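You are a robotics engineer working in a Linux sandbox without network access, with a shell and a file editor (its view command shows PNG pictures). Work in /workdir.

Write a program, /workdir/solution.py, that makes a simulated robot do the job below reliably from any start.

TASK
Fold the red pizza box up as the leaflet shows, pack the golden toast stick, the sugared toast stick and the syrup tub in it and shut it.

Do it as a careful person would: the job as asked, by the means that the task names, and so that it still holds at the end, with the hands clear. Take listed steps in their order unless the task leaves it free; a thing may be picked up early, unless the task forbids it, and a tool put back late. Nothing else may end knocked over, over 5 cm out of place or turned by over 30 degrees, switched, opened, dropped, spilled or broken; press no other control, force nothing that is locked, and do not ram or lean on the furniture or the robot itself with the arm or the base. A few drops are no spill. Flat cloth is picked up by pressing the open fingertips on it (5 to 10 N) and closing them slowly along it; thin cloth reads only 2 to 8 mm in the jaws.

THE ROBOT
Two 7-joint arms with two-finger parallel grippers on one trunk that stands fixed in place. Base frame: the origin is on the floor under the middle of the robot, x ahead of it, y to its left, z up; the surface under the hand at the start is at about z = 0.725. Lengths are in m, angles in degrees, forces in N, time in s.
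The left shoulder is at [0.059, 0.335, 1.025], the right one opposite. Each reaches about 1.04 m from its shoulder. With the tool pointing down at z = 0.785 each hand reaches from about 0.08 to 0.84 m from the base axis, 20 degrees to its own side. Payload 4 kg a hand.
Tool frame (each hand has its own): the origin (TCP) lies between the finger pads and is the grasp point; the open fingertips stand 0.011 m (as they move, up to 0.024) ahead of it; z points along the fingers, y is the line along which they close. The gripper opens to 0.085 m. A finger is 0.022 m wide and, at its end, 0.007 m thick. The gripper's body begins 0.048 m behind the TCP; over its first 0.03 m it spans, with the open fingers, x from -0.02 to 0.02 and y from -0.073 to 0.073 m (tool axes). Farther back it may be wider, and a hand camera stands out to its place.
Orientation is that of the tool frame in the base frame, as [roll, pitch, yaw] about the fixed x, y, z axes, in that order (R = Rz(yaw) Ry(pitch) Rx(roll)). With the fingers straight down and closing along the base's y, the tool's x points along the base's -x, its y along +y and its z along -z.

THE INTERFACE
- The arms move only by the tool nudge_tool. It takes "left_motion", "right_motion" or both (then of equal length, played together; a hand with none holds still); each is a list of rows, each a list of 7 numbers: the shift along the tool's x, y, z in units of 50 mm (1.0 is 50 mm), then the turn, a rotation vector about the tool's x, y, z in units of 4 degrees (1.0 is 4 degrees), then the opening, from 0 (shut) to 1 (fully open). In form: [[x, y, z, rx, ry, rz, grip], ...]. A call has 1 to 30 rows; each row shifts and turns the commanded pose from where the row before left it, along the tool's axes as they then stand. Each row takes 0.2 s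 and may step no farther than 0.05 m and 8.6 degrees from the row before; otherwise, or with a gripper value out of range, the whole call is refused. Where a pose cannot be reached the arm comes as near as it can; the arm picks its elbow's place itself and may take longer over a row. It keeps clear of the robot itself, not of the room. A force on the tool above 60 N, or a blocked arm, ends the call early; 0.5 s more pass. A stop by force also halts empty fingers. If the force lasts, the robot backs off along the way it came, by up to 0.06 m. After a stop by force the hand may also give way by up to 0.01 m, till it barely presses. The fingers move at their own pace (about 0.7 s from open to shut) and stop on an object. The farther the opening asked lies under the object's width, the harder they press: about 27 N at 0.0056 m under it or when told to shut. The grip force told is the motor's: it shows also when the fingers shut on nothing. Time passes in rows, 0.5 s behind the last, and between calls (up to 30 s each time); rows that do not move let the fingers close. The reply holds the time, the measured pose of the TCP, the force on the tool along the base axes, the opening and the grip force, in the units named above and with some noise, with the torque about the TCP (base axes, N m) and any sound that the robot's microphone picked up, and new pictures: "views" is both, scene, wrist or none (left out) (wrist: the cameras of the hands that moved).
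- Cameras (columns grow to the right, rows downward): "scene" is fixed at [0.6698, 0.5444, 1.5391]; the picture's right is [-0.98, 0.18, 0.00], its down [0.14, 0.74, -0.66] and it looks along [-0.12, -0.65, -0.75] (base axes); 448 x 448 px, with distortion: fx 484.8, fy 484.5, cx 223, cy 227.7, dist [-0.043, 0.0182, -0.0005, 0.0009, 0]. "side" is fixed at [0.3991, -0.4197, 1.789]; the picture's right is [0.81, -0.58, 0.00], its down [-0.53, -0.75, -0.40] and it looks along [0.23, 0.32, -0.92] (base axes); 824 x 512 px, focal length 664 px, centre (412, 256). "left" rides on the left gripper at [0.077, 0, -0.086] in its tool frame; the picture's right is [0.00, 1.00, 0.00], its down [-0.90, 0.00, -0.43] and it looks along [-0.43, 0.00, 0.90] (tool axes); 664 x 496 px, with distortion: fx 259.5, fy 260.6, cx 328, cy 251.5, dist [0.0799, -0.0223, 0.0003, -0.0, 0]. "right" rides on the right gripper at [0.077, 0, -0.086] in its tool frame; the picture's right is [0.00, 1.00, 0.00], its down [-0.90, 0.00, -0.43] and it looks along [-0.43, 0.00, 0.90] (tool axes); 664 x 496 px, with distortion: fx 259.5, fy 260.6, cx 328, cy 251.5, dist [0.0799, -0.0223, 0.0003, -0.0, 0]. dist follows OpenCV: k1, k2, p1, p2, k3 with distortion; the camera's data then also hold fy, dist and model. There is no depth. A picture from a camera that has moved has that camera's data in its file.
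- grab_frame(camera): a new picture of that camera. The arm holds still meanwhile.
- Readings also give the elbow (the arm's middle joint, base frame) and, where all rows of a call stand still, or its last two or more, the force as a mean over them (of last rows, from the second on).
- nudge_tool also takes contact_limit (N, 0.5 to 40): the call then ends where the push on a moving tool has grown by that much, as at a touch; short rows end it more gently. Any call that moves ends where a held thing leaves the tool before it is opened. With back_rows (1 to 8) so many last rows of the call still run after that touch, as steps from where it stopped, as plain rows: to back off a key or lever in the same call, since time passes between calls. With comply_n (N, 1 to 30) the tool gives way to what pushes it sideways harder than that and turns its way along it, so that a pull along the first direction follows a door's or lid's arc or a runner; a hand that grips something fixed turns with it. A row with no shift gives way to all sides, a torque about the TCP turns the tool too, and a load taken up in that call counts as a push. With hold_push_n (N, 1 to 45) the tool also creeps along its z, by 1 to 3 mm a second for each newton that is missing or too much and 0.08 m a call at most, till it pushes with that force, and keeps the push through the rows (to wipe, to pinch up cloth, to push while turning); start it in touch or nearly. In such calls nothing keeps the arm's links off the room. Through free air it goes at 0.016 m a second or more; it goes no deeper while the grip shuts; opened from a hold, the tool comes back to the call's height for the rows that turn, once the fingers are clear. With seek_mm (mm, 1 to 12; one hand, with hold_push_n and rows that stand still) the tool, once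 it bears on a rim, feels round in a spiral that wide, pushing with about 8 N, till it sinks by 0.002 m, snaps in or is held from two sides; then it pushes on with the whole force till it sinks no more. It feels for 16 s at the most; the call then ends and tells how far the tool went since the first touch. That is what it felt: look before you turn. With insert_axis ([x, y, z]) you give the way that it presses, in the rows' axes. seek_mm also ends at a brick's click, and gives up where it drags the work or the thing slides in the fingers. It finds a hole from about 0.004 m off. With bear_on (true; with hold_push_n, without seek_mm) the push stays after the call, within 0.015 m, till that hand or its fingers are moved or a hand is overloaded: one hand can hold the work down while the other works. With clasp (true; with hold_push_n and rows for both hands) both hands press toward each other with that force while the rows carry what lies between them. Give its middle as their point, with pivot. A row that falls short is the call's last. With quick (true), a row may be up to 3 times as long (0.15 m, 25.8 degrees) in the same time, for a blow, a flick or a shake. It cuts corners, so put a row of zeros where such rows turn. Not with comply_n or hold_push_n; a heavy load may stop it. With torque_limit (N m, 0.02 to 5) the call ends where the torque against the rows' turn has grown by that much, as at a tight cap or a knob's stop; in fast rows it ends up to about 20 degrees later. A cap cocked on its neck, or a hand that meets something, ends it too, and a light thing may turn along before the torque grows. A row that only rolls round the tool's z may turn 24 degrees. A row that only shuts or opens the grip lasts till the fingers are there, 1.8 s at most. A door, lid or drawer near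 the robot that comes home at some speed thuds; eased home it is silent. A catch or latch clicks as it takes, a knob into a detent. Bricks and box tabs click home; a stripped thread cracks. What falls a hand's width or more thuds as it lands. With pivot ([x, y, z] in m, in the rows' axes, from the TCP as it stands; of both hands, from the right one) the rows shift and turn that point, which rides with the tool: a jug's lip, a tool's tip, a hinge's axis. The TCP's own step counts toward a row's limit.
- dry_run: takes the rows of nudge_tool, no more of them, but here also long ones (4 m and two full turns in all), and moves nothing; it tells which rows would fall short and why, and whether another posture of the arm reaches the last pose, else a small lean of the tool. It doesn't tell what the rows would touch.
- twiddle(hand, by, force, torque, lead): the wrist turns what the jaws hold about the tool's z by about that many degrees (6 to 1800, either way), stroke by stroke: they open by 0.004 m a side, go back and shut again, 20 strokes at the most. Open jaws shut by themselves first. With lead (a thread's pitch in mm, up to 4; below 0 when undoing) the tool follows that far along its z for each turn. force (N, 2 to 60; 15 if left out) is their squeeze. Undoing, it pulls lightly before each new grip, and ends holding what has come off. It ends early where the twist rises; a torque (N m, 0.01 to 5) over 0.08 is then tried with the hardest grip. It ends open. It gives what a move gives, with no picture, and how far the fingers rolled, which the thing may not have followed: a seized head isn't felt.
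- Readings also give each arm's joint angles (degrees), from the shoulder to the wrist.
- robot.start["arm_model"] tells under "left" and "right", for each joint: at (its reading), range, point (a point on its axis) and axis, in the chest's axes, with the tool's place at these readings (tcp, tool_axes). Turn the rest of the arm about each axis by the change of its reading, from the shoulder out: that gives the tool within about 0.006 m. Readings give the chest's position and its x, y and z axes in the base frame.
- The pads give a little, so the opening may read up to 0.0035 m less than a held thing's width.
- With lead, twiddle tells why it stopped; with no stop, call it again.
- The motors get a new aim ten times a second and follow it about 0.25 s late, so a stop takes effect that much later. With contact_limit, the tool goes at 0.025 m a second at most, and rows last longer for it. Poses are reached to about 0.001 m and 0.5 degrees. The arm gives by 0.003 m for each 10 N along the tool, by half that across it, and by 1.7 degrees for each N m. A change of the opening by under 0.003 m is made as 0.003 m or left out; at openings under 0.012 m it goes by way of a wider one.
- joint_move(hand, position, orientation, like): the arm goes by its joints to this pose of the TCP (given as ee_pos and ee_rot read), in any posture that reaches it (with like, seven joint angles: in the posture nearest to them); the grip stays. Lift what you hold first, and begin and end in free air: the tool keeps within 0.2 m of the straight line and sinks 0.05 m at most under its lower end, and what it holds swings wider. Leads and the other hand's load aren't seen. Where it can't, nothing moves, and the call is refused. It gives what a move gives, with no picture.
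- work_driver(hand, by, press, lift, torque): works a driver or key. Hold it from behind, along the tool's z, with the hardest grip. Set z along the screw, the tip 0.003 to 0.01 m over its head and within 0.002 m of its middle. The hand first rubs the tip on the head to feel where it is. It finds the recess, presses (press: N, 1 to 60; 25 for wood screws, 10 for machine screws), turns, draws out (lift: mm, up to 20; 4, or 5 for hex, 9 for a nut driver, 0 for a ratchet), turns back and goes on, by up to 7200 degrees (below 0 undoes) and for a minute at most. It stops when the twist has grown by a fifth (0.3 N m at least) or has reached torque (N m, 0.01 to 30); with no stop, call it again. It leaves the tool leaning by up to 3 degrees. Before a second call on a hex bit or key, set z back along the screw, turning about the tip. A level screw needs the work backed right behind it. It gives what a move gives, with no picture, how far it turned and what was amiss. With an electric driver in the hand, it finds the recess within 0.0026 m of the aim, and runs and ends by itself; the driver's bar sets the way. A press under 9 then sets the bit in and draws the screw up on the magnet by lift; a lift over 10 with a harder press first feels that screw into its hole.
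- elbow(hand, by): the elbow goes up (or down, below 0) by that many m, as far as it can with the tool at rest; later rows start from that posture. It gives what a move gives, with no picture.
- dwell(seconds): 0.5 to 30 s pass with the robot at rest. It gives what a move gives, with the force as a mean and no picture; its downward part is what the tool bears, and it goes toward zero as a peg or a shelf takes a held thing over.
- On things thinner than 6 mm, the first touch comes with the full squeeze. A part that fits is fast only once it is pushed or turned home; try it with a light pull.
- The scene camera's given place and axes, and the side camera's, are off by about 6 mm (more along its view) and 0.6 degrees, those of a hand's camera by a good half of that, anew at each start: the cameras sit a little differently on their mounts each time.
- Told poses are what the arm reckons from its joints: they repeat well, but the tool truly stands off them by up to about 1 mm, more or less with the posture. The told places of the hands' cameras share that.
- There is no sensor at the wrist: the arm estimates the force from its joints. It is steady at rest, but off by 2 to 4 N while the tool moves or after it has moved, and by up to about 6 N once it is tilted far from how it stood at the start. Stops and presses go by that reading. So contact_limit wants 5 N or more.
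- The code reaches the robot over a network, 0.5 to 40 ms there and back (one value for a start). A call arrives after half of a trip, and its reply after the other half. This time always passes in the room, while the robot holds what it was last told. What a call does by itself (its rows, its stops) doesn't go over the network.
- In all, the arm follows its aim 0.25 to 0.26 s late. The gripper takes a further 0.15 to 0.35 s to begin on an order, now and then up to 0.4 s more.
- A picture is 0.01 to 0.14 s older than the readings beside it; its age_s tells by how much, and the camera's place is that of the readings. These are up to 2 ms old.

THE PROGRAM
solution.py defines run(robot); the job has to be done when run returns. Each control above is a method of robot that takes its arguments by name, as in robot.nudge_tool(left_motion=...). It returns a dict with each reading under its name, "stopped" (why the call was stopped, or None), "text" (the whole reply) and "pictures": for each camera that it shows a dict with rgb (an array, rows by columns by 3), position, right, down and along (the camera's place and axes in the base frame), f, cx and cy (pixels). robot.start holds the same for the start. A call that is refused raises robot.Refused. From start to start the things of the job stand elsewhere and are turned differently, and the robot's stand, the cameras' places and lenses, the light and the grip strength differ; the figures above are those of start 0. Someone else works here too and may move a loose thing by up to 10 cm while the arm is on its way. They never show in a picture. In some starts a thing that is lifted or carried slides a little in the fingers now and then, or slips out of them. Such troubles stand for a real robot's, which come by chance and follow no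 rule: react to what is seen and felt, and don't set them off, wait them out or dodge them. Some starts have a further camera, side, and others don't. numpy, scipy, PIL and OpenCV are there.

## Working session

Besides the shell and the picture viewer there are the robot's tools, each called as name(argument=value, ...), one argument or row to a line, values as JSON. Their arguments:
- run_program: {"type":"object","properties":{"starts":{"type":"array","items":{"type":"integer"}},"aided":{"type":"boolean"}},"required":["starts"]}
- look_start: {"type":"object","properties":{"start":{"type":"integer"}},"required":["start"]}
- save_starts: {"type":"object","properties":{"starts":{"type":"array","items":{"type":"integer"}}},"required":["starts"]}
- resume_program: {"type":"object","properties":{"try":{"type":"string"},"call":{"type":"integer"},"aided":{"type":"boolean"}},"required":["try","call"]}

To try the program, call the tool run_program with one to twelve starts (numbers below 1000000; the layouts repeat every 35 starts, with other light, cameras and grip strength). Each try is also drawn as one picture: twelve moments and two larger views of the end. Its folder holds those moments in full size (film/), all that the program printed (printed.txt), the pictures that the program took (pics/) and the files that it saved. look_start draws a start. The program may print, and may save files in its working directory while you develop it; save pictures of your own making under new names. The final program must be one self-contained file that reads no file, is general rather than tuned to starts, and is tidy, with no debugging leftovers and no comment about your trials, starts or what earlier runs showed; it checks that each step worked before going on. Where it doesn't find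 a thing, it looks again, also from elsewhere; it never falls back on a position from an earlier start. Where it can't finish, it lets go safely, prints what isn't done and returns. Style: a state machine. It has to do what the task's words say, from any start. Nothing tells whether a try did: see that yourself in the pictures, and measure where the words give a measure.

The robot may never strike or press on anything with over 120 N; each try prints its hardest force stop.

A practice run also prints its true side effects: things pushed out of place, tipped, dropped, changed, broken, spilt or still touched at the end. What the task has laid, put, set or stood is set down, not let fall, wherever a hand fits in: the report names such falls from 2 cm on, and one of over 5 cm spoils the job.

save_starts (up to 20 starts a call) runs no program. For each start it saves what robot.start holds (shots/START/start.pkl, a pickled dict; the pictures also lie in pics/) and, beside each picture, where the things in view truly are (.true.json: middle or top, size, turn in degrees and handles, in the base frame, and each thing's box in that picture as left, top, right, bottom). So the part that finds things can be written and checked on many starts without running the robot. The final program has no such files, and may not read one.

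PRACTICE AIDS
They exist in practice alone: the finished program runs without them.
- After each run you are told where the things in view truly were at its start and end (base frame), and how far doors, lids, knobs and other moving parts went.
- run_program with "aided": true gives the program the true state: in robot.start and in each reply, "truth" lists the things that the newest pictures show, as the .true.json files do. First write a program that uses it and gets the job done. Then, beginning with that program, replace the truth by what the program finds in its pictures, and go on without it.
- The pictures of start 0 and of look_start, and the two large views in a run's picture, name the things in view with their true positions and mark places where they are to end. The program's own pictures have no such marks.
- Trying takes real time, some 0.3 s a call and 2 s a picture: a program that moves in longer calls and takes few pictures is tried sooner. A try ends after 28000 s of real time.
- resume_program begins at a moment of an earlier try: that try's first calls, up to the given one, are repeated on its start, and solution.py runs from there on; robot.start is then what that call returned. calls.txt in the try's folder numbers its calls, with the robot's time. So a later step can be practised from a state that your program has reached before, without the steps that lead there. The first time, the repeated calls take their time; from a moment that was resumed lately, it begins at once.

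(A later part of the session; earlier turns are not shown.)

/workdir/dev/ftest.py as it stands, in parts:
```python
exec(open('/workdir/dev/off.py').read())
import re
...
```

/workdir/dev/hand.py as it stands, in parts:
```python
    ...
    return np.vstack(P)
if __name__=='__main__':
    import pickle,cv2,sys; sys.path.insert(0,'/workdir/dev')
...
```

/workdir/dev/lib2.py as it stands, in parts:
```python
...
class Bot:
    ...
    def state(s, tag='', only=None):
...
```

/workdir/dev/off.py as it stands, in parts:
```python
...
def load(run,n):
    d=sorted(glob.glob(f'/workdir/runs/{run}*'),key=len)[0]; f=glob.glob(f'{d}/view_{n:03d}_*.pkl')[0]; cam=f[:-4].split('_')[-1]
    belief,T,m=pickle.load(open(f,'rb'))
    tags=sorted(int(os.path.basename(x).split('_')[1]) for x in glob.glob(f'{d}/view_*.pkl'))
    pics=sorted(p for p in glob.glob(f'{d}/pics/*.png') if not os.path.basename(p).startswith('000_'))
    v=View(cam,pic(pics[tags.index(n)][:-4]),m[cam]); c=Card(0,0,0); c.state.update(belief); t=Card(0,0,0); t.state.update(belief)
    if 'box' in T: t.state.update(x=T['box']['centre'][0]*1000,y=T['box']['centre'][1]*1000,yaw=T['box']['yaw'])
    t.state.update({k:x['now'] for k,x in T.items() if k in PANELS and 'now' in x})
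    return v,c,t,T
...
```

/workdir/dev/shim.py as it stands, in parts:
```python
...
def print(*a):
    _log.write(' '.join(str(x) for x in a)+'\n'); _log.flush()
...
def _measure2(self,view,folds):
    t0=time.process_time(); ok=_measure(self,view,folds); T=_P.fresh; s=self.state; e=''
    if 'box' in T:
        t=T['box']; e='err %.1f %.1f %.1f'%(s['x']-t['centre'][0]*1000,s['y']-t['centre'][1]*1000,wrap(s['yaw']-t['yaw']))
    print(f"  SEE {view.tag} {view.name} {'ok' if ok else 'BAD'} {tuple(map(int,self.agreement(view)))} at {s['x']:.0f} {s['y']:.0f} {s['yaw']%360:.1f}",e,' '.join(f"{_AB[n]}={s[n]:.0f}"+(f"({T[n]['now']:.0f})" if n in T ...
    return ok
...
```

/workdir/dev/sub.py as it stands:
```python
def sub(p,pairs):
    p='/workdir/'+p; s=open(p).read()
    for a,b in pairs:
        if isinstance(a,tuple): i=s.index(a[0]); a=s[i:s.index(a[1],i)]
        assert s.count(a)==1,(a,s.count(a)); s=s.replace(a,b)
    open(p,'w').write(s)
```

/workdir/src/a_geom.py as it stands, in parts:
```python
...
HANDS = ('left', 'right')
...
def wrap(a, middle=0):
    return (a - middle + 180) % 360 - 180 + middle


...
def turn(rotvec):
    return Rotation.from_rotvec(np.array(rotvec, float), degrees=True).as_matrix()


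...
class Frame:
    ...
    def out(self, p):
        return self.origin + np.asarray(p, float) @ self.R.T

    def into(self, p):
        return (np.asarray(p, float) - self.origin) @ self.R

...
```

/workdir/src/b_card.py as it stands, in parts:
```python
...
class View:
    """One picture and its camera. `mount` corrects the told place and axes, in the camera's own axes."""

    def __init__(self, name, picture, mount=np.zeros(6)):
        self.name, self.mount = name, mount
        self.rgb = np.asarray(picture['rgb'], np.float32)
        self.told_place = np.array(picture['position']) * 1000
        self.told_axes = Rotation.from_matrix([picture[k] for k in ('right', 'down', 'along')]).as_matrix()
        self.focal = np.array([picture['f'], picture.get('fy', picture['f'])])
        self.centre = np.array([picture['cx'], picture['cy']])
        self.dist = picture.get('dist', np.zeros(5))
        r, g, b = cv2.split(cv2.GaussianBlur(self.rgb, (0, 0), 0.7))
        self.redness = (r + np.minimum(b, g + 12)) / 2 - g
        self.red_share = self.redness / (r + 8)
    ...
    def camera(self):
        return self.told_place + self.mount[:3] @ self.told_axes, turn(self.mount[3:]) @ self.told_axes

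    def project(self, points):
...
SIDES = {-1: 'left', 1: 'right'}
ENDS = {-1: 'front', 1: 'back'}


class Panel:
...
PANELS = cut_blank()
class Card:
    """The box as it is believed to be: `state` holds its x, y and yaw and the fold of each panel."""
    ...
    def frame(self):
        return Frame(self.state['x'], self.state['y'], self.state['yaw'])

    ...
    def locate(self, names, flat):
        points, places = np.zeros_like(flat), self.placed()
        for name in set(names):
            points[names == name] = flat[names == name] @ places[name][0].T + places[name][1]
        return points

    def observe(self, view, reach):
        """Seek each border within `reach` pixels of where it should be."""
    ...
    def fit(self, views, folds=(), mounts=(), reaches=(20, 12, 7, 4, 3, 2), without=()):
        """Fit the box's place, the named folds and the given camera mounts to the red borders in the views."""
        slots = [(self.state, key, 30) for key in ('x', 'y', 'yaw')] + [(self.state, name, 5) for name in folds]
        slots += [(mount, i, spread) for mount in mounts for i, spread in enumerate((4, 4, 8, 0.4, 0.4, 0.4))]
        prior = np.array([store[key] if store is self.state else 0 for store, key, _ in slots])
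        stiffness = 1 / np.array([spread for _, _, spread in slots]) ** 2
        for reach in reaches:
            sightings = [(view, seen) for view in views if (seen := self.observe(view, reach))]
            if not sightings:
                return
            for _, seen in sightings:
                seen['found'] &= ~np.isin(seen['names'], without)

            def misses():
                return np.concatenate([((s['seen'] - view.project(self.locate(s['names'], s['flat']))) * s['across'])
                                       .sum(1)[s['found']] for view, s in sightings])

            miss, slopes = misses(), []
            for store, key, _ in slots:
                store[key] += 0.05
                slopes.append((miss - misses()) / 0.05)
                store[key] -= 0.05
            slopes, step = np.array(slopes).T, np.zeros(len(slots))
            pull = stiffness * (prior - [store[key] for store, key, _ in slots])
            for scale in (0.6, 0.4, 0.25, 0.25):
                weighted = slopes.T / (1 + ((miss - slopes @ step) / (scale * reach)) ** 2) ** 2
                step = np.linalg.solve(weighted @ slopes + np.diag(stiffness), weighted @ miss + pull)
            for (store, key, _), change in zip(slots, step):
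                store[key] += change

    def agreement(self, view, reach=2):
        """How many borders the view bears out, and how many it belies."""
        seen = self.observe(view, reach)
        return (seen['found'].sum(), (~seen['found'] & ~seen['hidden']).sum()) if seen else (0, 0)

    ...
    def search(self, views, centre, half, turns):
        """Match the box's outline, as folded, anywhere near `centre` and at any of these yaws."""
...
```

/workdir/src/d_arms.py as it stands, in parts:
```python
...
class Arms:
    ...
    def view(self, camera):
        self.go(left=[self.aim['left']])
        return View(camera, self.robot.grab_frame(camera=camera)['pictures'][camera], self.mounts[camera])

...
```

View /workdir/tmp/a.jpg

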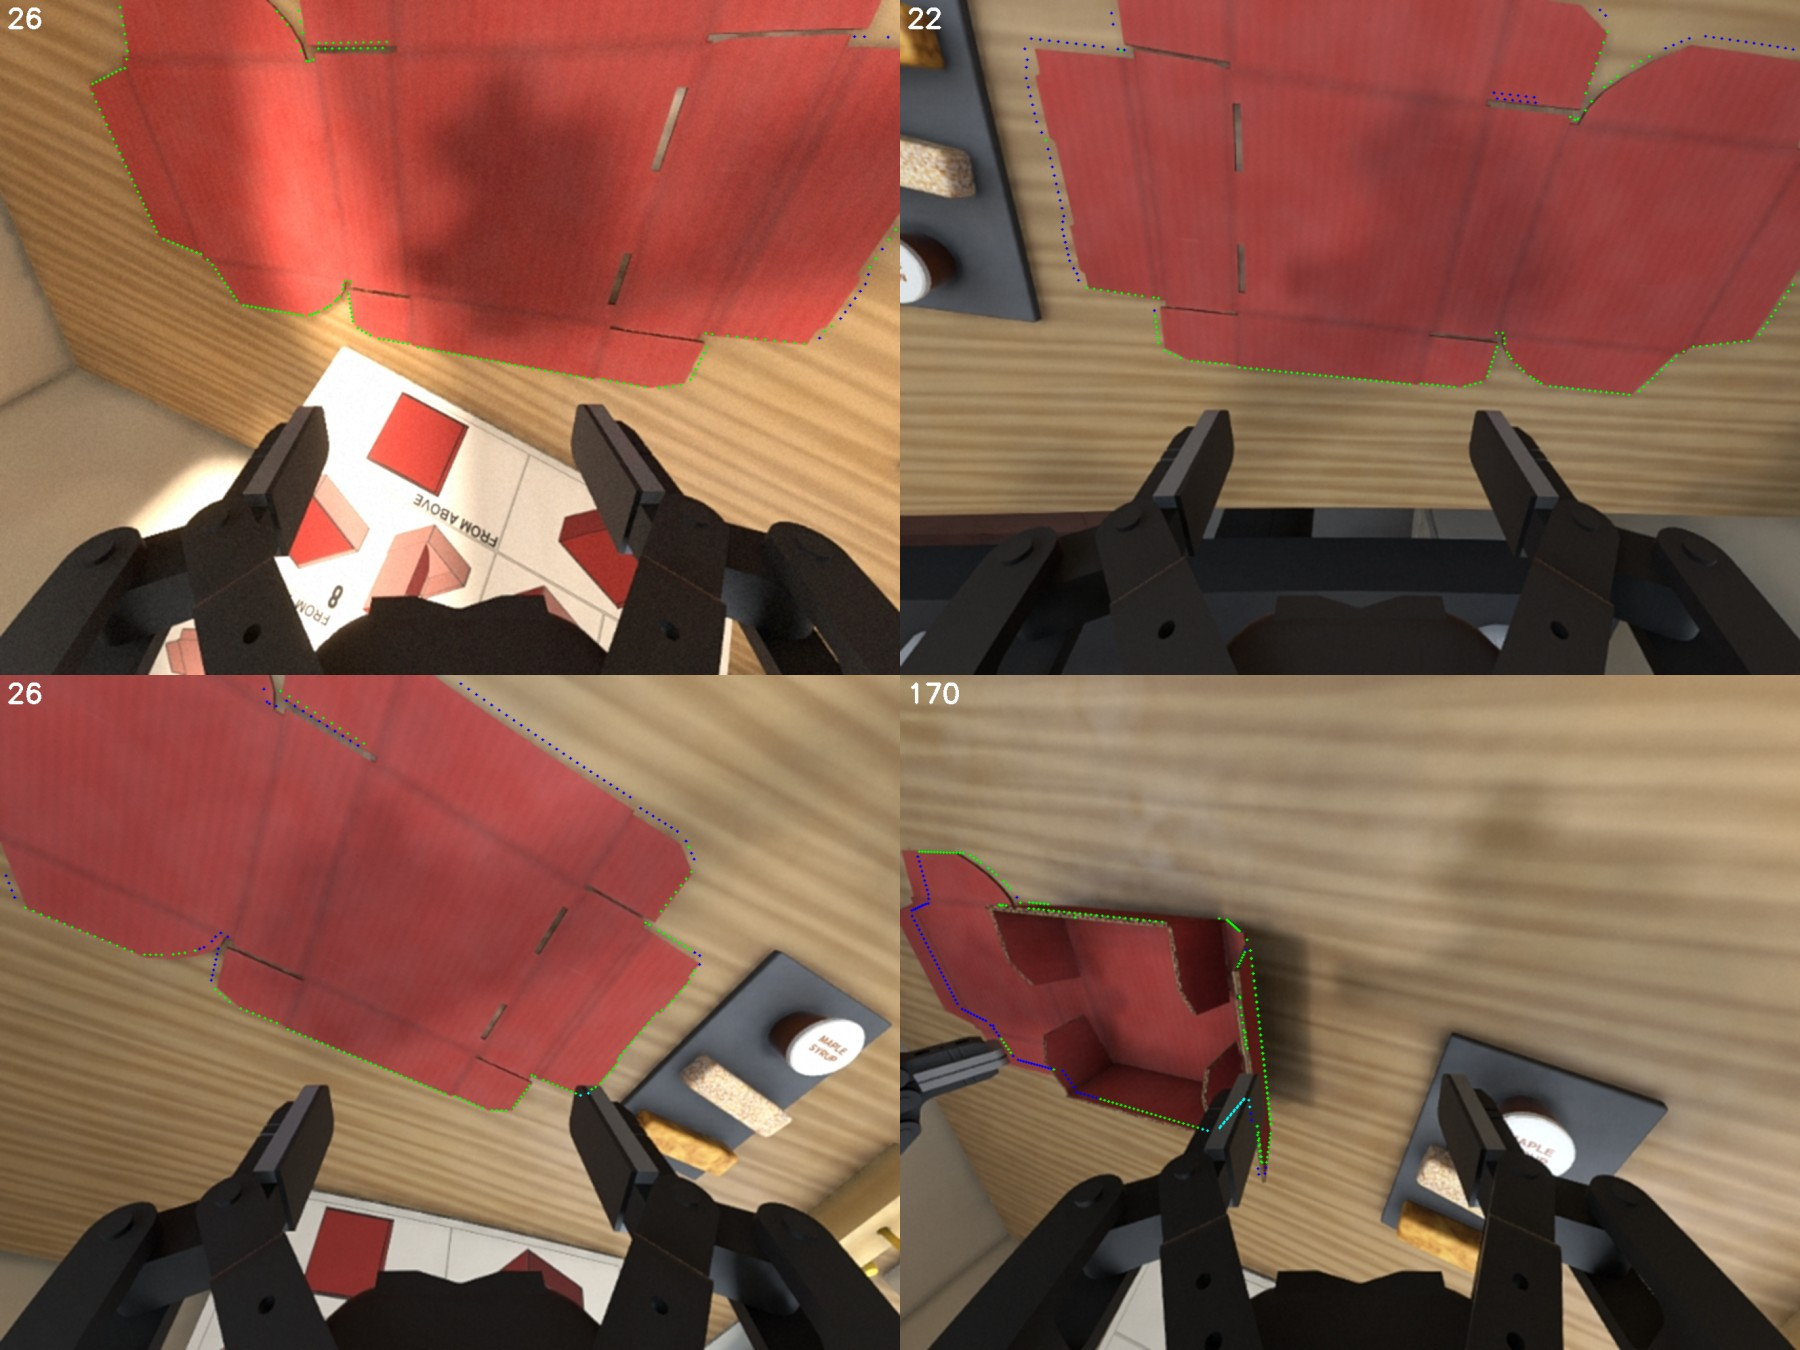

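```bash
cd /workdir; export OMP_NUM_THREADS=1; nproc; cat dev/errs.py | head -30; cat > dev/lens.py <<'E'
exec(open('/workdir/dev/off.py').read())
from multiprocessing import Pool
from scipy.optimize import least_squares
def views(run):
    d=glob.glob(f'/workdir/runs/{run}')[0]
    return [(int(os.path.basename(x).split('_')[1]),x[:-4].split('_')[-1]) for x in sorted(glob.glob(d+'/view_*.pkl'))]
def study(run):
    L=[(n,c) for n,c in views(run) if c!='scene' and n<=27]
    V=[load(run,n) for n,c in L]
    card=V[-1][2]; out=[]
    told={v.name:(v.focal.copy(),v.centre.copy(),np.array(v.dist,float)) for v,*_ in V}
    x0=[card.state[k] for k in ('x','y','yaw')]
    def setp(p):
        card.state.update(x=x0[0]+p[0],y=x0[1]+p[1],yaw=x0[2]+p[2])
        for v,*_ in V:
            q=p[3:15] if v.name=='left' else p[15:27]; f,c,d=told[v.name]
            v.mount=q[:6]; v.focal=f*(1+q[6]/100)*(1,1+q[11]/100); v.centre=c+q[7:9]; v.dist=d+(q[9]/100,q[10]/100,0,0,0)
    for name,sp in (('mount',[0]*6),('f',[3,0,0,0,0,0]),('fc',[3,5,5,0,0,0]),('all',[3,5,5,3,2,1])):
        spread=np.array([.5,.5,.4]+([4,4,8,.4,.4,.4]+sp)*2)+1e-6; p=np.zeros(27)
        for reach in (20,12,7,4,3,2):
            setp(p); S=[(v,card.observe(v,reach)) for v,*_ in V]
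            def res(z):
                setp(z*spread)
                m=np.concatenate([((s['seen']-v.project(card.locate(s['names'],s['flat'])))*s['across']).sum(1)[s['found']] for v,s in S if s])
                return np.r_[m,z]
            r=least_squares(res,p/spread,loss='soft_l1',f_scale=0.3*reach,max_nfev=6); p=r.x*spread
        setp(p); out.append(f"  {name:5s} rms {np.sqrt(np.mean(r.fun[:-27]**2)):.2f} miss {[int(card.agreement(v)[1]) for v,*_ in V]} L {p[3:15].round(1).tolist()} R {p[15:].round(1).tolist()}")
    return run+' '+str({k:(a[0][0].round(),a[2][:2].round(3).tolist()) for k,a in told.items()})+'\n'+'\n'.join(out)
if __name__=='__main__':
    cv2.setNumThreads(1)
    for s in Pool(2).map(study,sys.argv[1:]): print(s.replace('np.float64','').replace(', ',' '))
E
python3 dev/lens.py 056_start10 056_start11 056_start14 056_start15
```

```text
1
import sys,glob,re,numpy as np
np.set_printoptions(precision=1,suppress=True)
S={}
for pat in sys.argv[1:]:
  for d in sorted(glob.glob(f'/workdir/runs/{pat}*')):
    for l in open(d+'/log.txt'):
        m=re.match(r'== (\w+)',l)
        if m: st=m.group(1); k=0
        m=re.search(r'SEE \d+ (\w+) ok .* at \S+ \S+ (\S+) err (\S+) (\S+) (\S+)',l)
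        if m and st!='calibrate':
            k+=1; yaw=np.radians(float(m.group(2))); x,y,a=map(float,m.groups()[2:])
            S.setdefault((st,m.group(1),min(k,4),'=' in l),[]).append((x*np.cos(yaw)+y*np.sin(yaw),-x*np.sin(yaw)+y*np.cos(yaw),a))
for k,v in S.items():
    v=np.array(v)
    if len(v)>3: print(k,len(v),'mean',v.mean(0),'sd',v.std(0),'max',np.abs(v).max(0))
056_start10 {'right': ((260.0) [0.08 -0.022]) 'left': ((260.0) [0.08 -0.022])}
  mount rms 0.66 miss [2 1 2 1 2 10] L [-4.0 -2.8 -3.6 0.4 -0.5 -0.2 -0.0 -0.0 -0.0 0.0 -0.0 -0.0] R [2.9 1.1 -2.6 -0.4 -0.0 0.1 0.0 -0.0 -0.0 0.0 -0.0 -0.0]
  f     rms 0.66 miss [2 1 2 0 2 10] L [-4.0 -2.2 -2.3 0.3 -0.5 -0.2 -0.4 -0.0 0.0 0.0 -0.0 -0.0] R [2.9 1.4 -1.6 -0.5 -0.0 0.2 -0.4 -0.0 -0.0 -0.0 -0.0 -0.0]
  fc    rms 0.61 miss [2 2 2 2 4 10] L [-3.6 -5.0 -2.0 -0.1 -0.5 -0.5 -0.2 0.5 -4.9 -0.0 -0.0 0.0] R [2.1 0.9 -1.7 -0.5 0.1 -0.0 -0.3 -1.0 -0.7 -0.0 -0.0 -0.0]
  all   rms 0.60 miss [2 1 2 1 3 7] L [-3.1 -4.2 -1.4 -0.2 -0.5 -0.4 0.4 0.9 -4.8 -1.9 1.1 0.0] R [2.5 1.6 -3.7 -0.3 0.1 0.0 -0.1 -1.0 1.2 1.9 -1.2 -0.3]
056_start11 {'right': ((260.0) [0.08 -0.022]) 'left': ((260.0) [0.08 -0.022])}
  mount rms 0.82 miss [2 0 0 3 7 2] L [0.0 -4.3 -6.1 0.4 0.1 0.0 0.0 -0.0 -0.0 0.0 0.0 0.0] R [0.7 -2.8 2.6 0.3 0.3 0.2 0.0 0.0 0.0 -0.0 -0.0 0.0]
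  f     rms 0.76 miss [2 0 1 4 5 4] L [1.0 -7.6 -19.8 1.1 0.4 -0.3 5.2 0.0 -0.0 0.0 0.0 0.0] R [0.8 -2.8 0.8 0.3 0.4 -0.1 0.7 -0.0 0.0 -0.0 -0.0 0.0]
  fc    rms 0.75 miss [2 0 2 4 6 12] L [-0.3 -6.2 -24.2 1.5 0.6 -0.2 6.4 -2.7 3.0 0.0 0.0 0.0] R [0.9 -2.9 2.5 -0.0 0.4 -0.1 0.3 0.1 -1.9 0.0 -0.0 -0.0]
  all   rms 0.66 miss [2 0 0 3 3 3] L [-4.8 -32.4 -20.6 1.5 0.6 -1.4 5.4 -5.2 -20.8 -0.1 0.6 4.9] R [-0.9 -0.2 3.1 0.0 0.9 -1.2 -0.5 -2.7 1.1 1.6 -0.9 -0.5]
056_start14 {'right': ((260.0) [0.08 -0.022]) 'left': ((260.0) [0.08 -0.022])}
  mount rms 0.65 miss [5 1 12 3 3 3] L [3.3 3.9 -0.2 -0.1 -0.1 0.2 -0.0 0.0 -0.0 -0.0 -0.0 0.0] R [-1.0 4.0 5.0 0.4 -0.6 -0.2 0.0 -0.0 -0.0 -0.0 -0.0 -0.0]
  f     rms 0.60 miss [4 1 5 2 3 2] L [3.6 4.9 6.7 -0.4 -0.1 0.3 -2.7 -0.0 0.0 0.0 0.0 -0.0] R [-1.3 3.4 3.3 0.6 -0.6 -0.1 0.7 0.0 -0.0 0.0 0.0 -0.0]
  fc    rms 0.55 miss [4 1 3 3 3 6] L [4.7 3.0 10.3 -0.9 -0.0 0.2 -3.6 0.8 -4.4 -0.0 0.0 0.0] R [-1.4 3.2 5.6 0.3 -0.5 -0.1 0.0 -0.1 -1.5 0.0 0.0 0.0]
  all   rms 0.51 miss [4 1 2 3 3 4] L [4.1 0.0 10.2 -1.0 -0.0 0.2 -4.8 -0.0 -7.2 2.6 -1.1 0.8] R [-1.3 2.6 5.7 0.2 -0.4 -0.2 -0.0 -0.4 -2.4 0.0 0.1 0.2]
056_start15 {'right': ((260.0) [0.08 -0.022]) 'left': ((260.0) [0.08 -0.022])}
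  mount rms 0.63 miss [2 2 2 1 4 2] L [-2.6 4.6 -2.1 0.2 -0.2 0.2 -0.0 0.0 0.0 -0.0 -0.0 0.0] R [3.8 2.1 6.3 -0.2 0.0 0.1 -0.0 0.0 -0.0 0.0 0.0 0.0]
  f     rms 0.59 miss [2 2 2 1 4 1] L [-3.1 6.6 4.0 -0.3 -0.3 0.3 -2.2 -0.0 -0.0 -0.0 -0.0 -0.0] R [3.8 1.8 5.7 -0.1 0.0 0.2 0.2 0.0 -0.0 0.0 0.0 -0.0]
  fc    rms 0.54 miss [2 2 3 1 4 2] L [-2.9 6.0 11.8 -1.3 -0.5 0.3 -4.6 1.1 -5.4 0.0 0.0 -0.0] R [6.1 2.0 6.7 -0.2 -0.1 0.3 -0.2 2.5 -0.2 -0.0 0.0 0.0]
  all   rms 0.53 miss [2 2 3 1 4 2] L [-3.0 7.0 13.9 -1.7 -0.5 0.4 -5.3 0.7 -6.2 -0.6 0.6 -0.1] R [5.9 2.2 5.2 -0.1 -0.1 0.3 -0.0 2.4 0.1 0.8 -0.3 -0.0]
```

```bash
cd /workdir; export OMP_NUM_THREADS=1; cat > dev/lens2.py <<'E'
exec(open('/workdir/dev/off.py').read())
from scipy.optimize import least_squares
def views(run):
    d=glob.glob(f'/workdir/runs/{run}')[0]
    return [(int(os.path.basename(x).split('_')[1]),x[:-4].split('_')[-1]) for x in sorted(glob.glob(d+'/view_*.pkl'))]
for run in sys.argv[1:]:
    print(run)
    for n,c in views(run):
        if c=='scene' or n>27 or n<5: continue
        v,_,card,T=load(run,n); f,cc,d=v.focal.copy(),v.centre.copy(),np.array(v.dist,float); o=f'{n} {c[0]}'
        for name,sp in (('pose',[0]*6),('all',[5,8,8,5,3,3])):
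            spread=np.array([20,20,20,3,3,3]+sp)+1e-6; p=np.zeros(12)
            def setp(q): v.mount=q[:6]; v.focal=f*(1+q[6]/100)*(1,1+q[11]/100); v.centre=cc+q[7:9]; v.dist=d+(q[9]/100,q[10]/100,0,0,0)
            for reach in (20,12,7,4,3,2):
                setp(p); s=card.observe(v,reach)
                def res(z):
                    setp(z*spread); return np.r_[((s['seen']-v.project(card.locate(s['names'],s['flat'])))*s['across']).sum(1)[s['found']],z]
                r=least_squares(res,p/spread,loss='soft_l1',f_scale=0.3*reach,max_nfev=8); p=r.x*spread
            setp(p); o+=f" | {np.sqrt(np.mean(r.fun[:-12]**2)):.2f} {int(card.agreement(v)[1])} {p[:6 if name=='pose' else 12].round(1).tolist()}".replace(', ',' ')
        print(o)
E
python3 dev/lens2.py 056_start10 056_start11 056_start14 056_start15; python3 - <<'E'
import json,glob
for s in (10,11,14,15):
    P=sorted(glob.glob(f'/workdir/runs/056_start{s}/pics/*.json'))
    print(s,[(p.split('/')[-1],json.load(open(p)).get('age_s')) for p in P if '000_' not in p][:8])
print(json.load(open(P[6])))
E
```

```text
056_start10
13 r | 0.30 3 [5.4 1.2 -2.2 -0.2 0.2 0.2] | 0.29 2 [4.8 1.2 -4.1 -0.1 0.2 0.2 0.7 -0.7 0.3 0.1 0.0 -0.1]
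17 r | 0.36 2 [1.2 -0.4 -3.4 -0.4 -0.1 0.1] | 0.33 2 [-0.4 0.2 -4.3 -0.4 -0.2 0.1 0.4 -1.3 0.6 0.2 -0.2 -0.4]
22 l | 0.24 5 [0.2 -1.8 -2.9 0.2 -0.2 -0.3] | 0.22 5 [-0.3 -2.1 -2.8 0.1 -0.2 -0.3 0.1 -0.6 -0.7 -0.0 -0.0 -0.1]
26 l | 0.32 3 [-5.0 -1.1 -2.5 0.2 -0.5 -0.4] | 0.31 3 [-4.7 -0.2 -1.0 -0.1 -0.6 -0.3 -0.4 0.6 -0.6 -0.2 0.1 -0.3]
056_start11
13 r | 0.33 3 [3.7 -2.2 2.4 -0.0 0.2 0.6] | 0.29 3 [3.9 -0.3 -1.0 0.1 0.3 0.6 1.3 -0.0 2.0 0.4 -0.2 -0.5]
17 r | 0.31 2 [-2.3 -1.1 3.0 0.2 0.0 0.5] | 0.27 2 [-2.3 -0.3 0.7 0.2 0.0 0.5 0.9 -0.0 0.5 0.2 -0.0 -0.2]
22 l | 0.29 2 [-2.1 -2.4 -6.1 0.2 -0.2 0.4] | 0.24 2 [-2.2 0.5 -6.7 0.1 -0.2 0.4 0.3 -0.4 1.9 0.3 -0.2 -0.6]
26 l | 0.27 2 [-3.7 -4.8 -6.8 0.2 -0.6 0.4] | 0.26 2 [-4.1 -3.9 -4.9 0.2 -0.6 0.4 -0.2 -0.2 0.5 -1.6 0.8 -0.3]
056_start14
13 r | 0.35 2 [-0.7 3.2 5.3 0.4 -0.1 -0.3] | 0.31 2 [-1.2 2.2 1.0 0.7 -0.1 -0.3 1.8 -0.8 0.6 -0.2 0.2 0.0]
17 r | 0.34 3 [-0.4 4.9 5.6 0.4 -0.5 -0.3] | 0.28 2 [-1.0 6.1 1.9 0.6 -0.5 -0.3 1.3 -0.6 1.7 0.5 -0.3 -0.5]
22 l | 0.26 3 [4.2 4.7 0.1 -0.3 -0.1 0.1] | 0.22 3 [3.3 5.1 -1.4 -0.3 -0.1 0.0 0.7 -0.6 0.5 0.1 -0.1 -0.3]
26 l | 0.35 2 [0.5 3.1 -0.4 -0.0 -0.2 0.0] | 0.32 2 [-0.5 2.0 -4.3 0.3 0.0 -0.0 1.3 -1.9 0.5 0.4 -0.2 0.2]
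056_start15
13 r | 0.30 2 [5.0 3.6 7.0 -0.2 -0.1 0.4] | 0.28 2 [6.0 1.8 3.2 0.2 -0.1 0.4 1.5 0.8 -0.1 0.3 -0.3 0.0]
17 r | 0.31 2 [1.4 -0.5 5.1 0.2 -0.3 0.4] | 0.30 2 [2.1 -0.8 2.8 0.4 -0.3 0.4 1.1 0.8 0.6 -0.6 0.4 -0.1]
22 l | 0.28 4 [0.2 5.3 -1.9 -0.1 -0.2 0.4] | 0.27 4 [0.9 6.5 -2.5 0.0 -0.1 0.4 0.3 0.3 1.2 0.1 -0.2 -0.4]
26 l | 0.18 2 [-3.9 4.1 -2.2 0.3 -0.3 0.3] | 0.16 2 [-3.0 3.4 -1.5 0.5 -0.1 0.4 0.2 0.2 0.1 -1.5 0.7 0.0]
10 [('002_right.json', 0.131), ('004_left.json', 0.128), ('006_scene.json', 0.123), ('015_right.json', 0.109), ('021_right.json', 0.126), ('027_left.json', 0.116), ('032_left.json', 0.109), ('038_right.json', 0.115)]
11 [('002_right.json', 0.035), ('004_left.json', 0.047), ('006_scene.json', 0.086), ('015_right.json', 0.024), ('021_right.json', 0.02), ('027_left.json', 0.025), ('032_left.json', 0.052), ('038_right.json', 0.029)]
14 [('002_right.json', 0.072), ('004_left.json', 0.081), ('006_scene.json', 0.098), ('015_right.json', 0.067), ('021_right.json', 0.09), ('027_left.json', 0.078), ('032_left.json', 0.069), ('038_right.json', 0.079)]
15 [('002_right.json', 0.125), ('004_left.json', 0.109), ('006_scene.json', 0.128), ('015_right.json', 0.116), ('021_right.json', 0.133), ('027_left.json', 0.136), ('032_left.json', 0.13), ('038_right.json', 0.117)]
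{'position': [0.334, 0.594, 1.2934], 'right': [-0.9526, -0.3042, 0.0], 'down': [-0.1735, 0.5433, -0.8214], 'along': [0.2499, -0.7825, -0.5703], 'f': 416.1, 'cx': 223.0, 'cy': 227.7, 'fy': 415.9, 'dist': [-0.043, 0.0182, -0.0005, 0.0009, 0], 'model': 'radial', 'age_s': 0.128}
```

```bash
cd /workdir; export OMP_NUM_THREADS=1; cat > dev/caltest.py <<'E'
exec(open('/workdir/dev/off.py').read())
import re
def views(run):
    d=glob.glob(f'/workdir/runs/{run}')[0]
    return [(int(os.path.basename(x).split('_')[1]),x[:-4].split('_')[-1]) for x in sorted(glob.glob(d+'/view_*.pkl'))]
VAR={'now':[(26,20,14,9,6,4,3,2,2)],'soft8':[(26,20,14,10,8,8,8)],'soft5':[(26,20,14,10,8,6,5,5,5)],'soft12':[(26,20,14,12,12,12)]}
if os.path.exists('/workdir/tmp/var.py'): exec(open('/workdir/tmp/var.py').read())
E={k:{} for k in VAR}
for run in sys.argv[1:]:
    L=views(run); cal=[load(run,n) for n,c in L if 9<n<=27]
    st={}
    for l in open(f'/workdir/runs/{run}/log.txt'):
        m=re.match(r'== (\w+)',l)
        if m: s=m.group(1); k=0
        m=re.search(r'SEE (\d+) (\w+)',l)
        if m: k+=1; st.setdefault(int(m.group(1)),(s,m.group(2),min(k,4)))
    later=[(st[n],load(run,n)) for n,c in L if n in st and st[n][0] not in('shut',)]
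    later=[x for x in later if 'box' in x[1][3]]
    for name,(reaches,*more) in VAR.items():
        M={h:np.zeros(6) for h in HANDS}; card=Card(0,0,0); card.state.update(cal[0][1].state)
        for v,*_ in cal: v.mount=M[v.name]
        V=[v for v,*_ in cal]
        (more[0] if more else Card.fit)(card,V,mounts=[M[h] for h in HANDS],reaches=reaches)
        errs=[]
        for key,(v,_,t,T) in later:
            v.mount=M[v.name]; c=Card(0,0,0); c.state.update(t.state); c.fit([v],[n for n in PANELS if abs(c.state[n])>5],reaches=(9,6,4,3,2))
            e=t.frame.into(c.frame.origin); e[2]=wrap(c.frame.yaw-t.frame.yaw); E[name].setdefault(key,[]).append(e); errs.append(np.hypot(*e[:2]))
        print(run,name,[int(card.agreement(v,4)[1]) for v in V],M['left'].round(1).tolist(),M['right'].round(1).tolist(),'%.1f %.1f'%(np.median(errs or [0]),np.max(errs or [0])),flush=True)
np.set_printoptions(precision=1)
for key in E[list(VAR)[0]]:
    if len(E[list(VAR)[0]][key])>3: print(key,' | '.join(f"{np.mean(E[n][key],0)} {np.std(E[n][key],0)}".replace('  ',' ') for n in VAR))
E
rm -f tmp/var.py; timeout 570 python3 dev/caltest.py 056_start1{0,1,2,3,4,5,6,7} | sed 's/, / /g'
```

```text
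056_start10 now [2 2 4 33] [-1.1 -2.9 -3.5 0.1 -0.2 -0.1] [2.7 0.3 -3.0 -0.3 -0.1 0.3] 0.0 0.0
056_start10 soft8 [2 2 4 3] [-4.6 -0.3 -2.8 -0.0 -0.3 -1.0] [3.7 0.9 -2.7 -0.4 0.3 -0.5] 0.0 0.0
056_start10 soft5 [2 2 5 10] [-3.7 -2.2 -3.5 0.2 -0.4 -0.5] [3.1 0.5 -2.9 -0.3 0.1 -0.1] 0.0 0.0
056_start10 soft12 [2 2 3 3] [-4.1 -0.2 -2.8 -0.0 -0.2 -1.0] [3.8 0.9 -2.7 -0.4 0.4 -0.6] 0.0 0.0
056_start11 now [2 2 21 14] [6.3 -0.5 -8.2 -0.2 1.2 -0.1] [0.9 -1.5 2.9 0.1 0.4 -0.1] 2.6 12.9
056_start11 soft8 [1 2 3 11] [1.5 -2.9 -7.0 0.1 1.4 -2.4] [2.4 -1.9 2.8 0.1 1.5 -2.3] 5.3 13.2
056_start11 soft5 [2 3 3 15] [1.8 -2.1 -7.2 -0.0 1.4 -2.0] [2.2 -1.7 2.8 0.1 1.3 -2.0] 4.6 13.2
056_start11 soft12 [1 2 3 2] [1.4 -3.6 -6.8 0.2 1.3 -2.5] [2.4 -1.8 2.8 0.1 1.5 -2.4] 5.4 12.8
056_start12 now [6 2 5 3] [2.5 -1.2 4.4 0.0 0.3 -0.1] [0.5 -0.6 4.8 0.1 0.1 -0.4] 1.4 5.0
056_start12 soft8 [6 2 5 3] [2.5 -1.3 4.4 0.0 0.4 -0.2] [0.6 -0.6 4.8 0.1 0.1 -0.5] 1.5 7.2
056_start12 soft5 [6 2 5 3] [2.5 -1.3 4.4 0.0 0.4 -0.2] [0.7 -0.7 4.8 0.1 0.1 -0.5] 1.5 7.3
056_start12 soft12 [6 2 5 3] [2.5 -1.4 4.4 0.0 0.4 -0.2] [0.5 -0.5 4.8 0.1 0.1 -0.5] 1.6 6.0
056_start13 now [1 3 3 1] [3.2 0.1 4.8 0.4 0.5 -0.5] [1.8 1.2 -1.4 -0.1 0.3 -0.7] 1.4 7.0
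056_start13 soft8 [1 3 3 1] [3.9 0.1 4.7 0.4 1.1 -1.7] [2.9 1.0 -1.5 -0.0 1.0 -2.0] 3.7 12.9
056_start13 soft5 [1 3 3 1] [3.8 0.1 4.7 0.4 1.0 -1.4] [2.6 1.0 -1.5 -0.1 0.9 -1.7] 3.4 12.1
056_start13 soft12 [2 3 3 1] [4.0 0.2 4.7 0.4 1.1 -1.8] [3.1 0.9 -1.6 -0.0 1.1 -2.1] 3.9 13.6
056_start14 now [2 3 3 9] [5.0 6.1 0.5 -0.5 -0.3 1.1] [-1.1 4.6 5.3 0.3 -0.8 0.6] 3.1 6.9
056_start14 soft8 [2 3 3 3] [2.7 3.5 -0.1 -0.1 -0.8 1.7] [-1.9 4.4 5.4 0.3 -1.2 1.3] 5.0 11.7
056_start14 soft5 [2 3 3 2] [3.7 5.3 0.5 -0.4 -0.6 1.6] [-1.7 4.5 5.3 0.3 -1.1 1.1] 4.5 10.5
056_start14 soft12 [2 3 3 3] [2.3 2.9 -0.2 0.0 -0.9 1.8] [-1.8 4.5 5.5 0.3 -1.2 1.4] 5.2 12.2
056_start15 now [2 1 4 2] [-4.2 6.3 -1.1 -0.1 -0.5 0.3] [4.2 1.3 6.2 0.0 0.0 0.2] 1.5 4.8
056_start15 soft8 [2 1 4 2] [-4.5 6.0 -1.3 -0.1 -1.1 1.7] [3.4 1.5 6.1 -0.0 -0.7 1.7] 3.8 11.0
056_start15 soft5 [2 1 4 2] [-4.6 6.2 -1.1 -0.1 -1.0 1.3] [3.7 1.5 6.2 -0.0 -0.4 1.2] 2.8 7.9
056_start15 soft12 [2 1 4 2] [-4.5 5.9 -1.4 -0.1 -1.2 1.9] [3.2 1.4 6.0 -0.0 -0.8 1.9] 4.2 12.6
056_start16 now [3 4 3 4] [3.1 1.5 0.4 0.1 0.1 0.6] [-0.6 -0.5 7.2 -0.3 0.3 0.3] 1.6 4.1
056_start16 soft8 [2 4 3 4] [2.6 1.6 0.4 0.1 -0.3 1.4] [-1.0 0.7 7.6 -0.5 -0.1 1.0] 3.1 9.2
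056_start16 soft5 [2 4 3 4] [2.9 1.5 0.4 0.1 -0.2 1.2] [-0.8 0.5 7.6 -0.4 -0.0 0.9] 2.5 7.9
056_start16 soft12 [2 4 3 4] [2.6 1.6 0.5 0.1 -0.3 1.5] [-0.9 0.8 7.6 -0.5 -0.1 1.1] 3.3 9.7
056_start17 now [3 2 1 10] [3.8 0.4 -4.9 0.2 0.2 0.5] [-0.2 0.5 -1.9 0.0 -0.0 0.2] 2.2 4.2
056_start17 soft8 [3 2 1 10] [0.6 -0.5 -6.1 0.2 -0.8 1.9] [-1.7 0.6 -1.9 -0.0 -0.9 1.7] 4.5 12.3
056_start17 soft5 [3 2 1 10] [1.4 -0.3 -5.8 0.2 -0.5 1.5] [-1.3 0.5 -1.9 -0.0 -0.6 1.3] 3.5 9.5
056_start17 soft12 [3 2 1 10] [0.3 -0.6 -6.2 0.2 -0.8 2.0] [-1.9 0.6 -1.9 -0.0 -0.9 1.9] 4.8 13.4
('fold_sides' 'right' 1) [ 0.3 -0.9 0.1] [1. 1.2 0.6] | [ 0.3 -0.8 0.3] [1. 1.1 1.8] | [ 0.3 -0.8 0.2] [1. 1.2 1.5] | [ 0.3 -0.8 0.3] [1. 1.1 1.9]
('fold_sides' 'right' 2) [ 0.5 -0.6 0.1] [0.9 1.4 0.6] | [ 0.3 -0.5 0.2] [1.3 2.4 1.9] | [ 0.3 -0.6 0.2] [1.2 2.2 1.6] | [ 0.2 -0.5 0.3] [1.3 2.5 2. ]
('fold_sides' 'right' 3) [ 0.2 -0.9 0.2] [1. 1. 0.6] | [ 0.3 -0.8 0.3] [0.9 0.9 1.9] | [ 0.3 -0.8 0.2] [0.9 1. 1.6] | [ 0.3 -0.8 0.3] [0.9 0.9 2. ]
('fold_sides' 'right' 4) [ 0.4 -0.7 0.2] [0.9 1.7 0.6] | [ 0.4 -0.7 0.3] [0.9 5.1 1.9] | [ 0.4 -0.7 0.2] [0.9 4.3 1.6] | [ 0.4 -0.7 0.4] [0.9 5.5 2. ]
('fold_ears' 'right' 1) [ 0. -0.6 0.1] [1.2 1. 0.7] | [ 0.1 -0.5 0.3] [1.1 1. 1.9] | [ 0.1 -0.6 0.2] [1.2 1. 1.6] | [ 0.1 -0.5 0.3] [1.1 1. 2. ]
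('fold_ears' 'right' 2) [ 0.2 -0.1 0.1] [1.3 1.2 0.6] | [0.5 0.1 0.2] [3.3 1.1 1.7] | [0.3 0. 0.1] [2.7 1.1 1.4] | [0.6 0.1 0.3] [3.5 1.1 1.8]
('fold_ears' 'left' 2) [0.7 0.7 0.1] [0.9 1.5 0.9] | [-0.2 0.1 0.3] [3.4 1. 2.1] | [0.2 0.1 0.2] [2.6 1. 1.8] | [-0.3 0.1 0.4] [3.6 1. 2.2]
('raise_front' 'right' 1) [-0.1 -0.4 0.1] [1.5 1.1 0.7] | [-0.2 -0.4 0.2] [3.1 1.1 2. ] | [-0.1 -0.4 0.2] [2.7 1.1 1.7] | [-0.2 -0.4 0.3] [3.3 1.1 2.1]
('raise_front' 'left' 2) [-0.7 0.6 0. ] [1.8 0.6 0.9] | [-0.6 0.  0.2] [5. 0.6 2.1] | [-0.4 0.2 0.1] [4.3 0.5 1.8] | [-0.8 -0.  0.3] [5.2 0.7 2.2]
('raise_front' 'left' 3) [-0.8 0.5 0.1] [1.8 0.6 0.9] | [-0.8 -0.  0.2] [5. 0.6 2.1] | [-0.5 0.1 0.2] [4.3 0.5 1.8] | [-0.9 -0.1 0.3] [5.2 0.7 2.2]
('raise_front' 'left' 4) [-1.  1.5 0.3] [1.7 0.9 0.8] | [-0.8 0.8 0.4] [5.1 0.8 2.2] | [-0.5 1.  0.3] [4.3 0.7 1.9] | [-0.9 0.7 0.4] [5.3 0.8 2.3]
('roll_front' 'right' 1) [ 1.2 -0.5 -0.2] [1.4 0.9 0.6] | [ 1.9 -0.5 -1. ] [2.6 0.9 1.8] | [ 1.8 -0.5 -0.9] [2.3 0.9 1.6] | [ 2. -0.5 -1.1] [2.7 0.9 1.9]
('roll_front' 'left' 2) [ 0.2 3.2 -0.3] [1.6 4.9 0.7] | [ 0.4 4.3 -0.8] [4.5 6.4 1.9] | [ 1.  4.1 -0.8] [3.8 5.8 1.7] | [ 0.2 4.2 -0.8] [4.7 6.5 2.1]
('check_tray' 'right' 1) [-1.1 -0.5 0.6] [1. 1.3 0.4] | [-1.4 -0.5 1.8] [1. 1.2 0.4] | [-1.3 -0.5 1.5] [1. 1.2 0.4] | [-1.4 -0.5 2. ] [1. 1.2 0.5]
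('crease_lid' 'right' 1) [ 1.3 -0.3 0.5] [1.7 1. 0.4] | [ 5.8 -0.2 1.7] [1. 0.9 0.5] | [ 4.6 -0.2 1.4] [1. 0.9 0.4] | [ 6.3 -0.2 1.9] [1. 0.9 0.5]
('crease_lid' 'right' 2) [ 0.6 -0.1 0.4] [1.9 1.9 0.5] | [3.3 0.6 1.7] [3.8 4.3 0.5] | [2.6 0.4 1.3] [3.2 3.6 0.5] | [3.7 0.7 1.8] [4.1 4.7 0.5]
('crease_lid' 'right' 3) [ 1.6 -0.  0.5] [1.7 1.9 0.5] | [5.9 0. 1.8] [1.1 4.3 0.4] | [4.8 0. 1.4] [1.1 3.6 0.4] | [6.5 0. 1.9] [1.1 4.6 0.4]
('crease_lid' 'right' 4) [2.3 0.4 0.5] [2.2 1.6 0.3] | [8.7 0.4 1.8] [2.7 3.4 0.4] | [7. 0.4 1.4] [2.3 2.9 0.3] | [9.5 0.4 1.9] [2.9 3.6 0.4]
('raise_back' 'right' 1) [ 0.6 -0.4 0.5] [1.7 1. 0.2] | [ 4. -0.3 1.7] [0.9 0.9 0.5] | [ 3.1 -0.3 1.4] [1.1 0.9 0.4] | [ 4.4 -0.3 1.9] [0.9 0.9 0.6]
('raise_back' 'right' 2) [2.1 0.1 0.4] [1.8 1. 0.3] | [7.9 1.5 1.7] [0.9 0.7 0.5] | [6.3 1.1 1.3] [0.9 0.7 0.4] | [8.5 1.7 1.8] [1.1 0.7 0.5]
('pack' 'left' 1) [ 2.3 -0.6 0.5] [1.3 1.6 0.2] | [ 2.3 -0.1 1.7] [1. 1. 0.6] | [ 2.4 -0.3 1.4] [1. 1.2 0.5] | [2.3 0. 1.9] [1. 1. 0.6]
('pack' 'left' 2) [ 1.4 -1.1 0.6] [1.5 1. 0.2] | [ 0.9 -0.4 1.8] [0.9 0.7 0.6] | [ 1.1 -0.8 1.4] [1.1 0.8 0.5] | [ 0.9 -0.3 1.9] [0.9 0.6 0.6]
```

```bash
cd /workdir; export OMP_NUM_THREADS=1; cat > tmp/e.py <<'E'
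import sys; sys.path.insert(0,'dev')
from sub import sub
sub('src/a_geom.py',[
("""    \"\"\"One picture and its camera. `mount` corrects the told place and axes, in the camera's own axes.\"\"\"

    def __init__(self, name, picture, mount=np.zeros(6)):
        self.name, self.mount = name, mount
""","""    \"\"\"One picture and its camera, whose told place and axes are off by its `mount` and by the arm's `slack`.\"\"\"

    def __init__(self, name, picture, mount=np.zeros(6)):
        self.name, self.mount, self.slack = name, mount, np.zeros(6)
"""),
("""        return self.told_place + self.mount[:3] @ self.told_axes, turn(self.mount[3:]) @ self.told_axes
""","""        shift, twist = np.split(self.mount + self.slack, 2)
        return self.told_place + shift @ self.told_axes, turn(twist) @ self.told_axes
""")])
sub('src/b_card.py',[
("""        slots += [(mount, i, spread) for mount in mounts for i, spread in enumerate((4, 4, 8, 0.4, 0.4, 0.4))]
""","""        if mounts:
            slots += [(mount, i, spread) for mount in mounts for i, spread in enumerate(MOUNT_SPREAD)]
            slots += [(view.slack, i, spread) for view in views for i, spread in enumerate(SLACK_SPREAD)]
"""),
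("ENDS = {-1: 'front', 1: 'back'}\n","ENDS = {-1: 'front', 1: 'back'}\nMOUNT_SPREAD, SLACK_SPREAD = (4, 4, 6, 0.35, 0.35, 0.35), (0.7, 0.7, 0.7, 0.1, 0.1, 0.1)\n")])
E
python3 tmp/e.py; sed -i 's/for v,\*_ in cal: v.mount=M\[v.name\]/for v,*_ in cal: v.mount=M[v.name]; v.slack[:]=0/' dev/caltest.py; echo "VAR={'slack':[(26,20,14,10,7,5,4,3)]}" > tmp/var.py;  timeout 570 python3 dev/caltest.py 056_start1{0,1,2,3,4,5,6,7} | sed 's/, / /g'
```

```text
Traceback (most recent call last):
  File "/workdir/tmp/e.py", line 3, in <module>
    sub('src/a_geom.py',[
    ~~~^^^^^^^^^^^^^^^^^^
  File "/workdir/dev/sub.py", line 5, in sub
    assert s.count(a)==1,(a,s.count(a)); s=s.replace(a,b)
           ^^^^^^^^^^^^^
AssertionError: ('    """One picture and its camera. `mount` corrects the told place and axes, in the camera\'s own axes."""\n\n    def __init__(self, name, picture, mount=np.zeros(6)):\n        self.name, self.mount = name, mount\n', 0)
Traceback (most recent call last):
  File "/workdir/dev/caltest.py", line 21, in <module>
    for v,*_ in cal: v.mount=M[v.name]; v.slack[:]=0
                                        ^^^^^^^
AttributeError: 'View' object has no attribute 'slack'
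```

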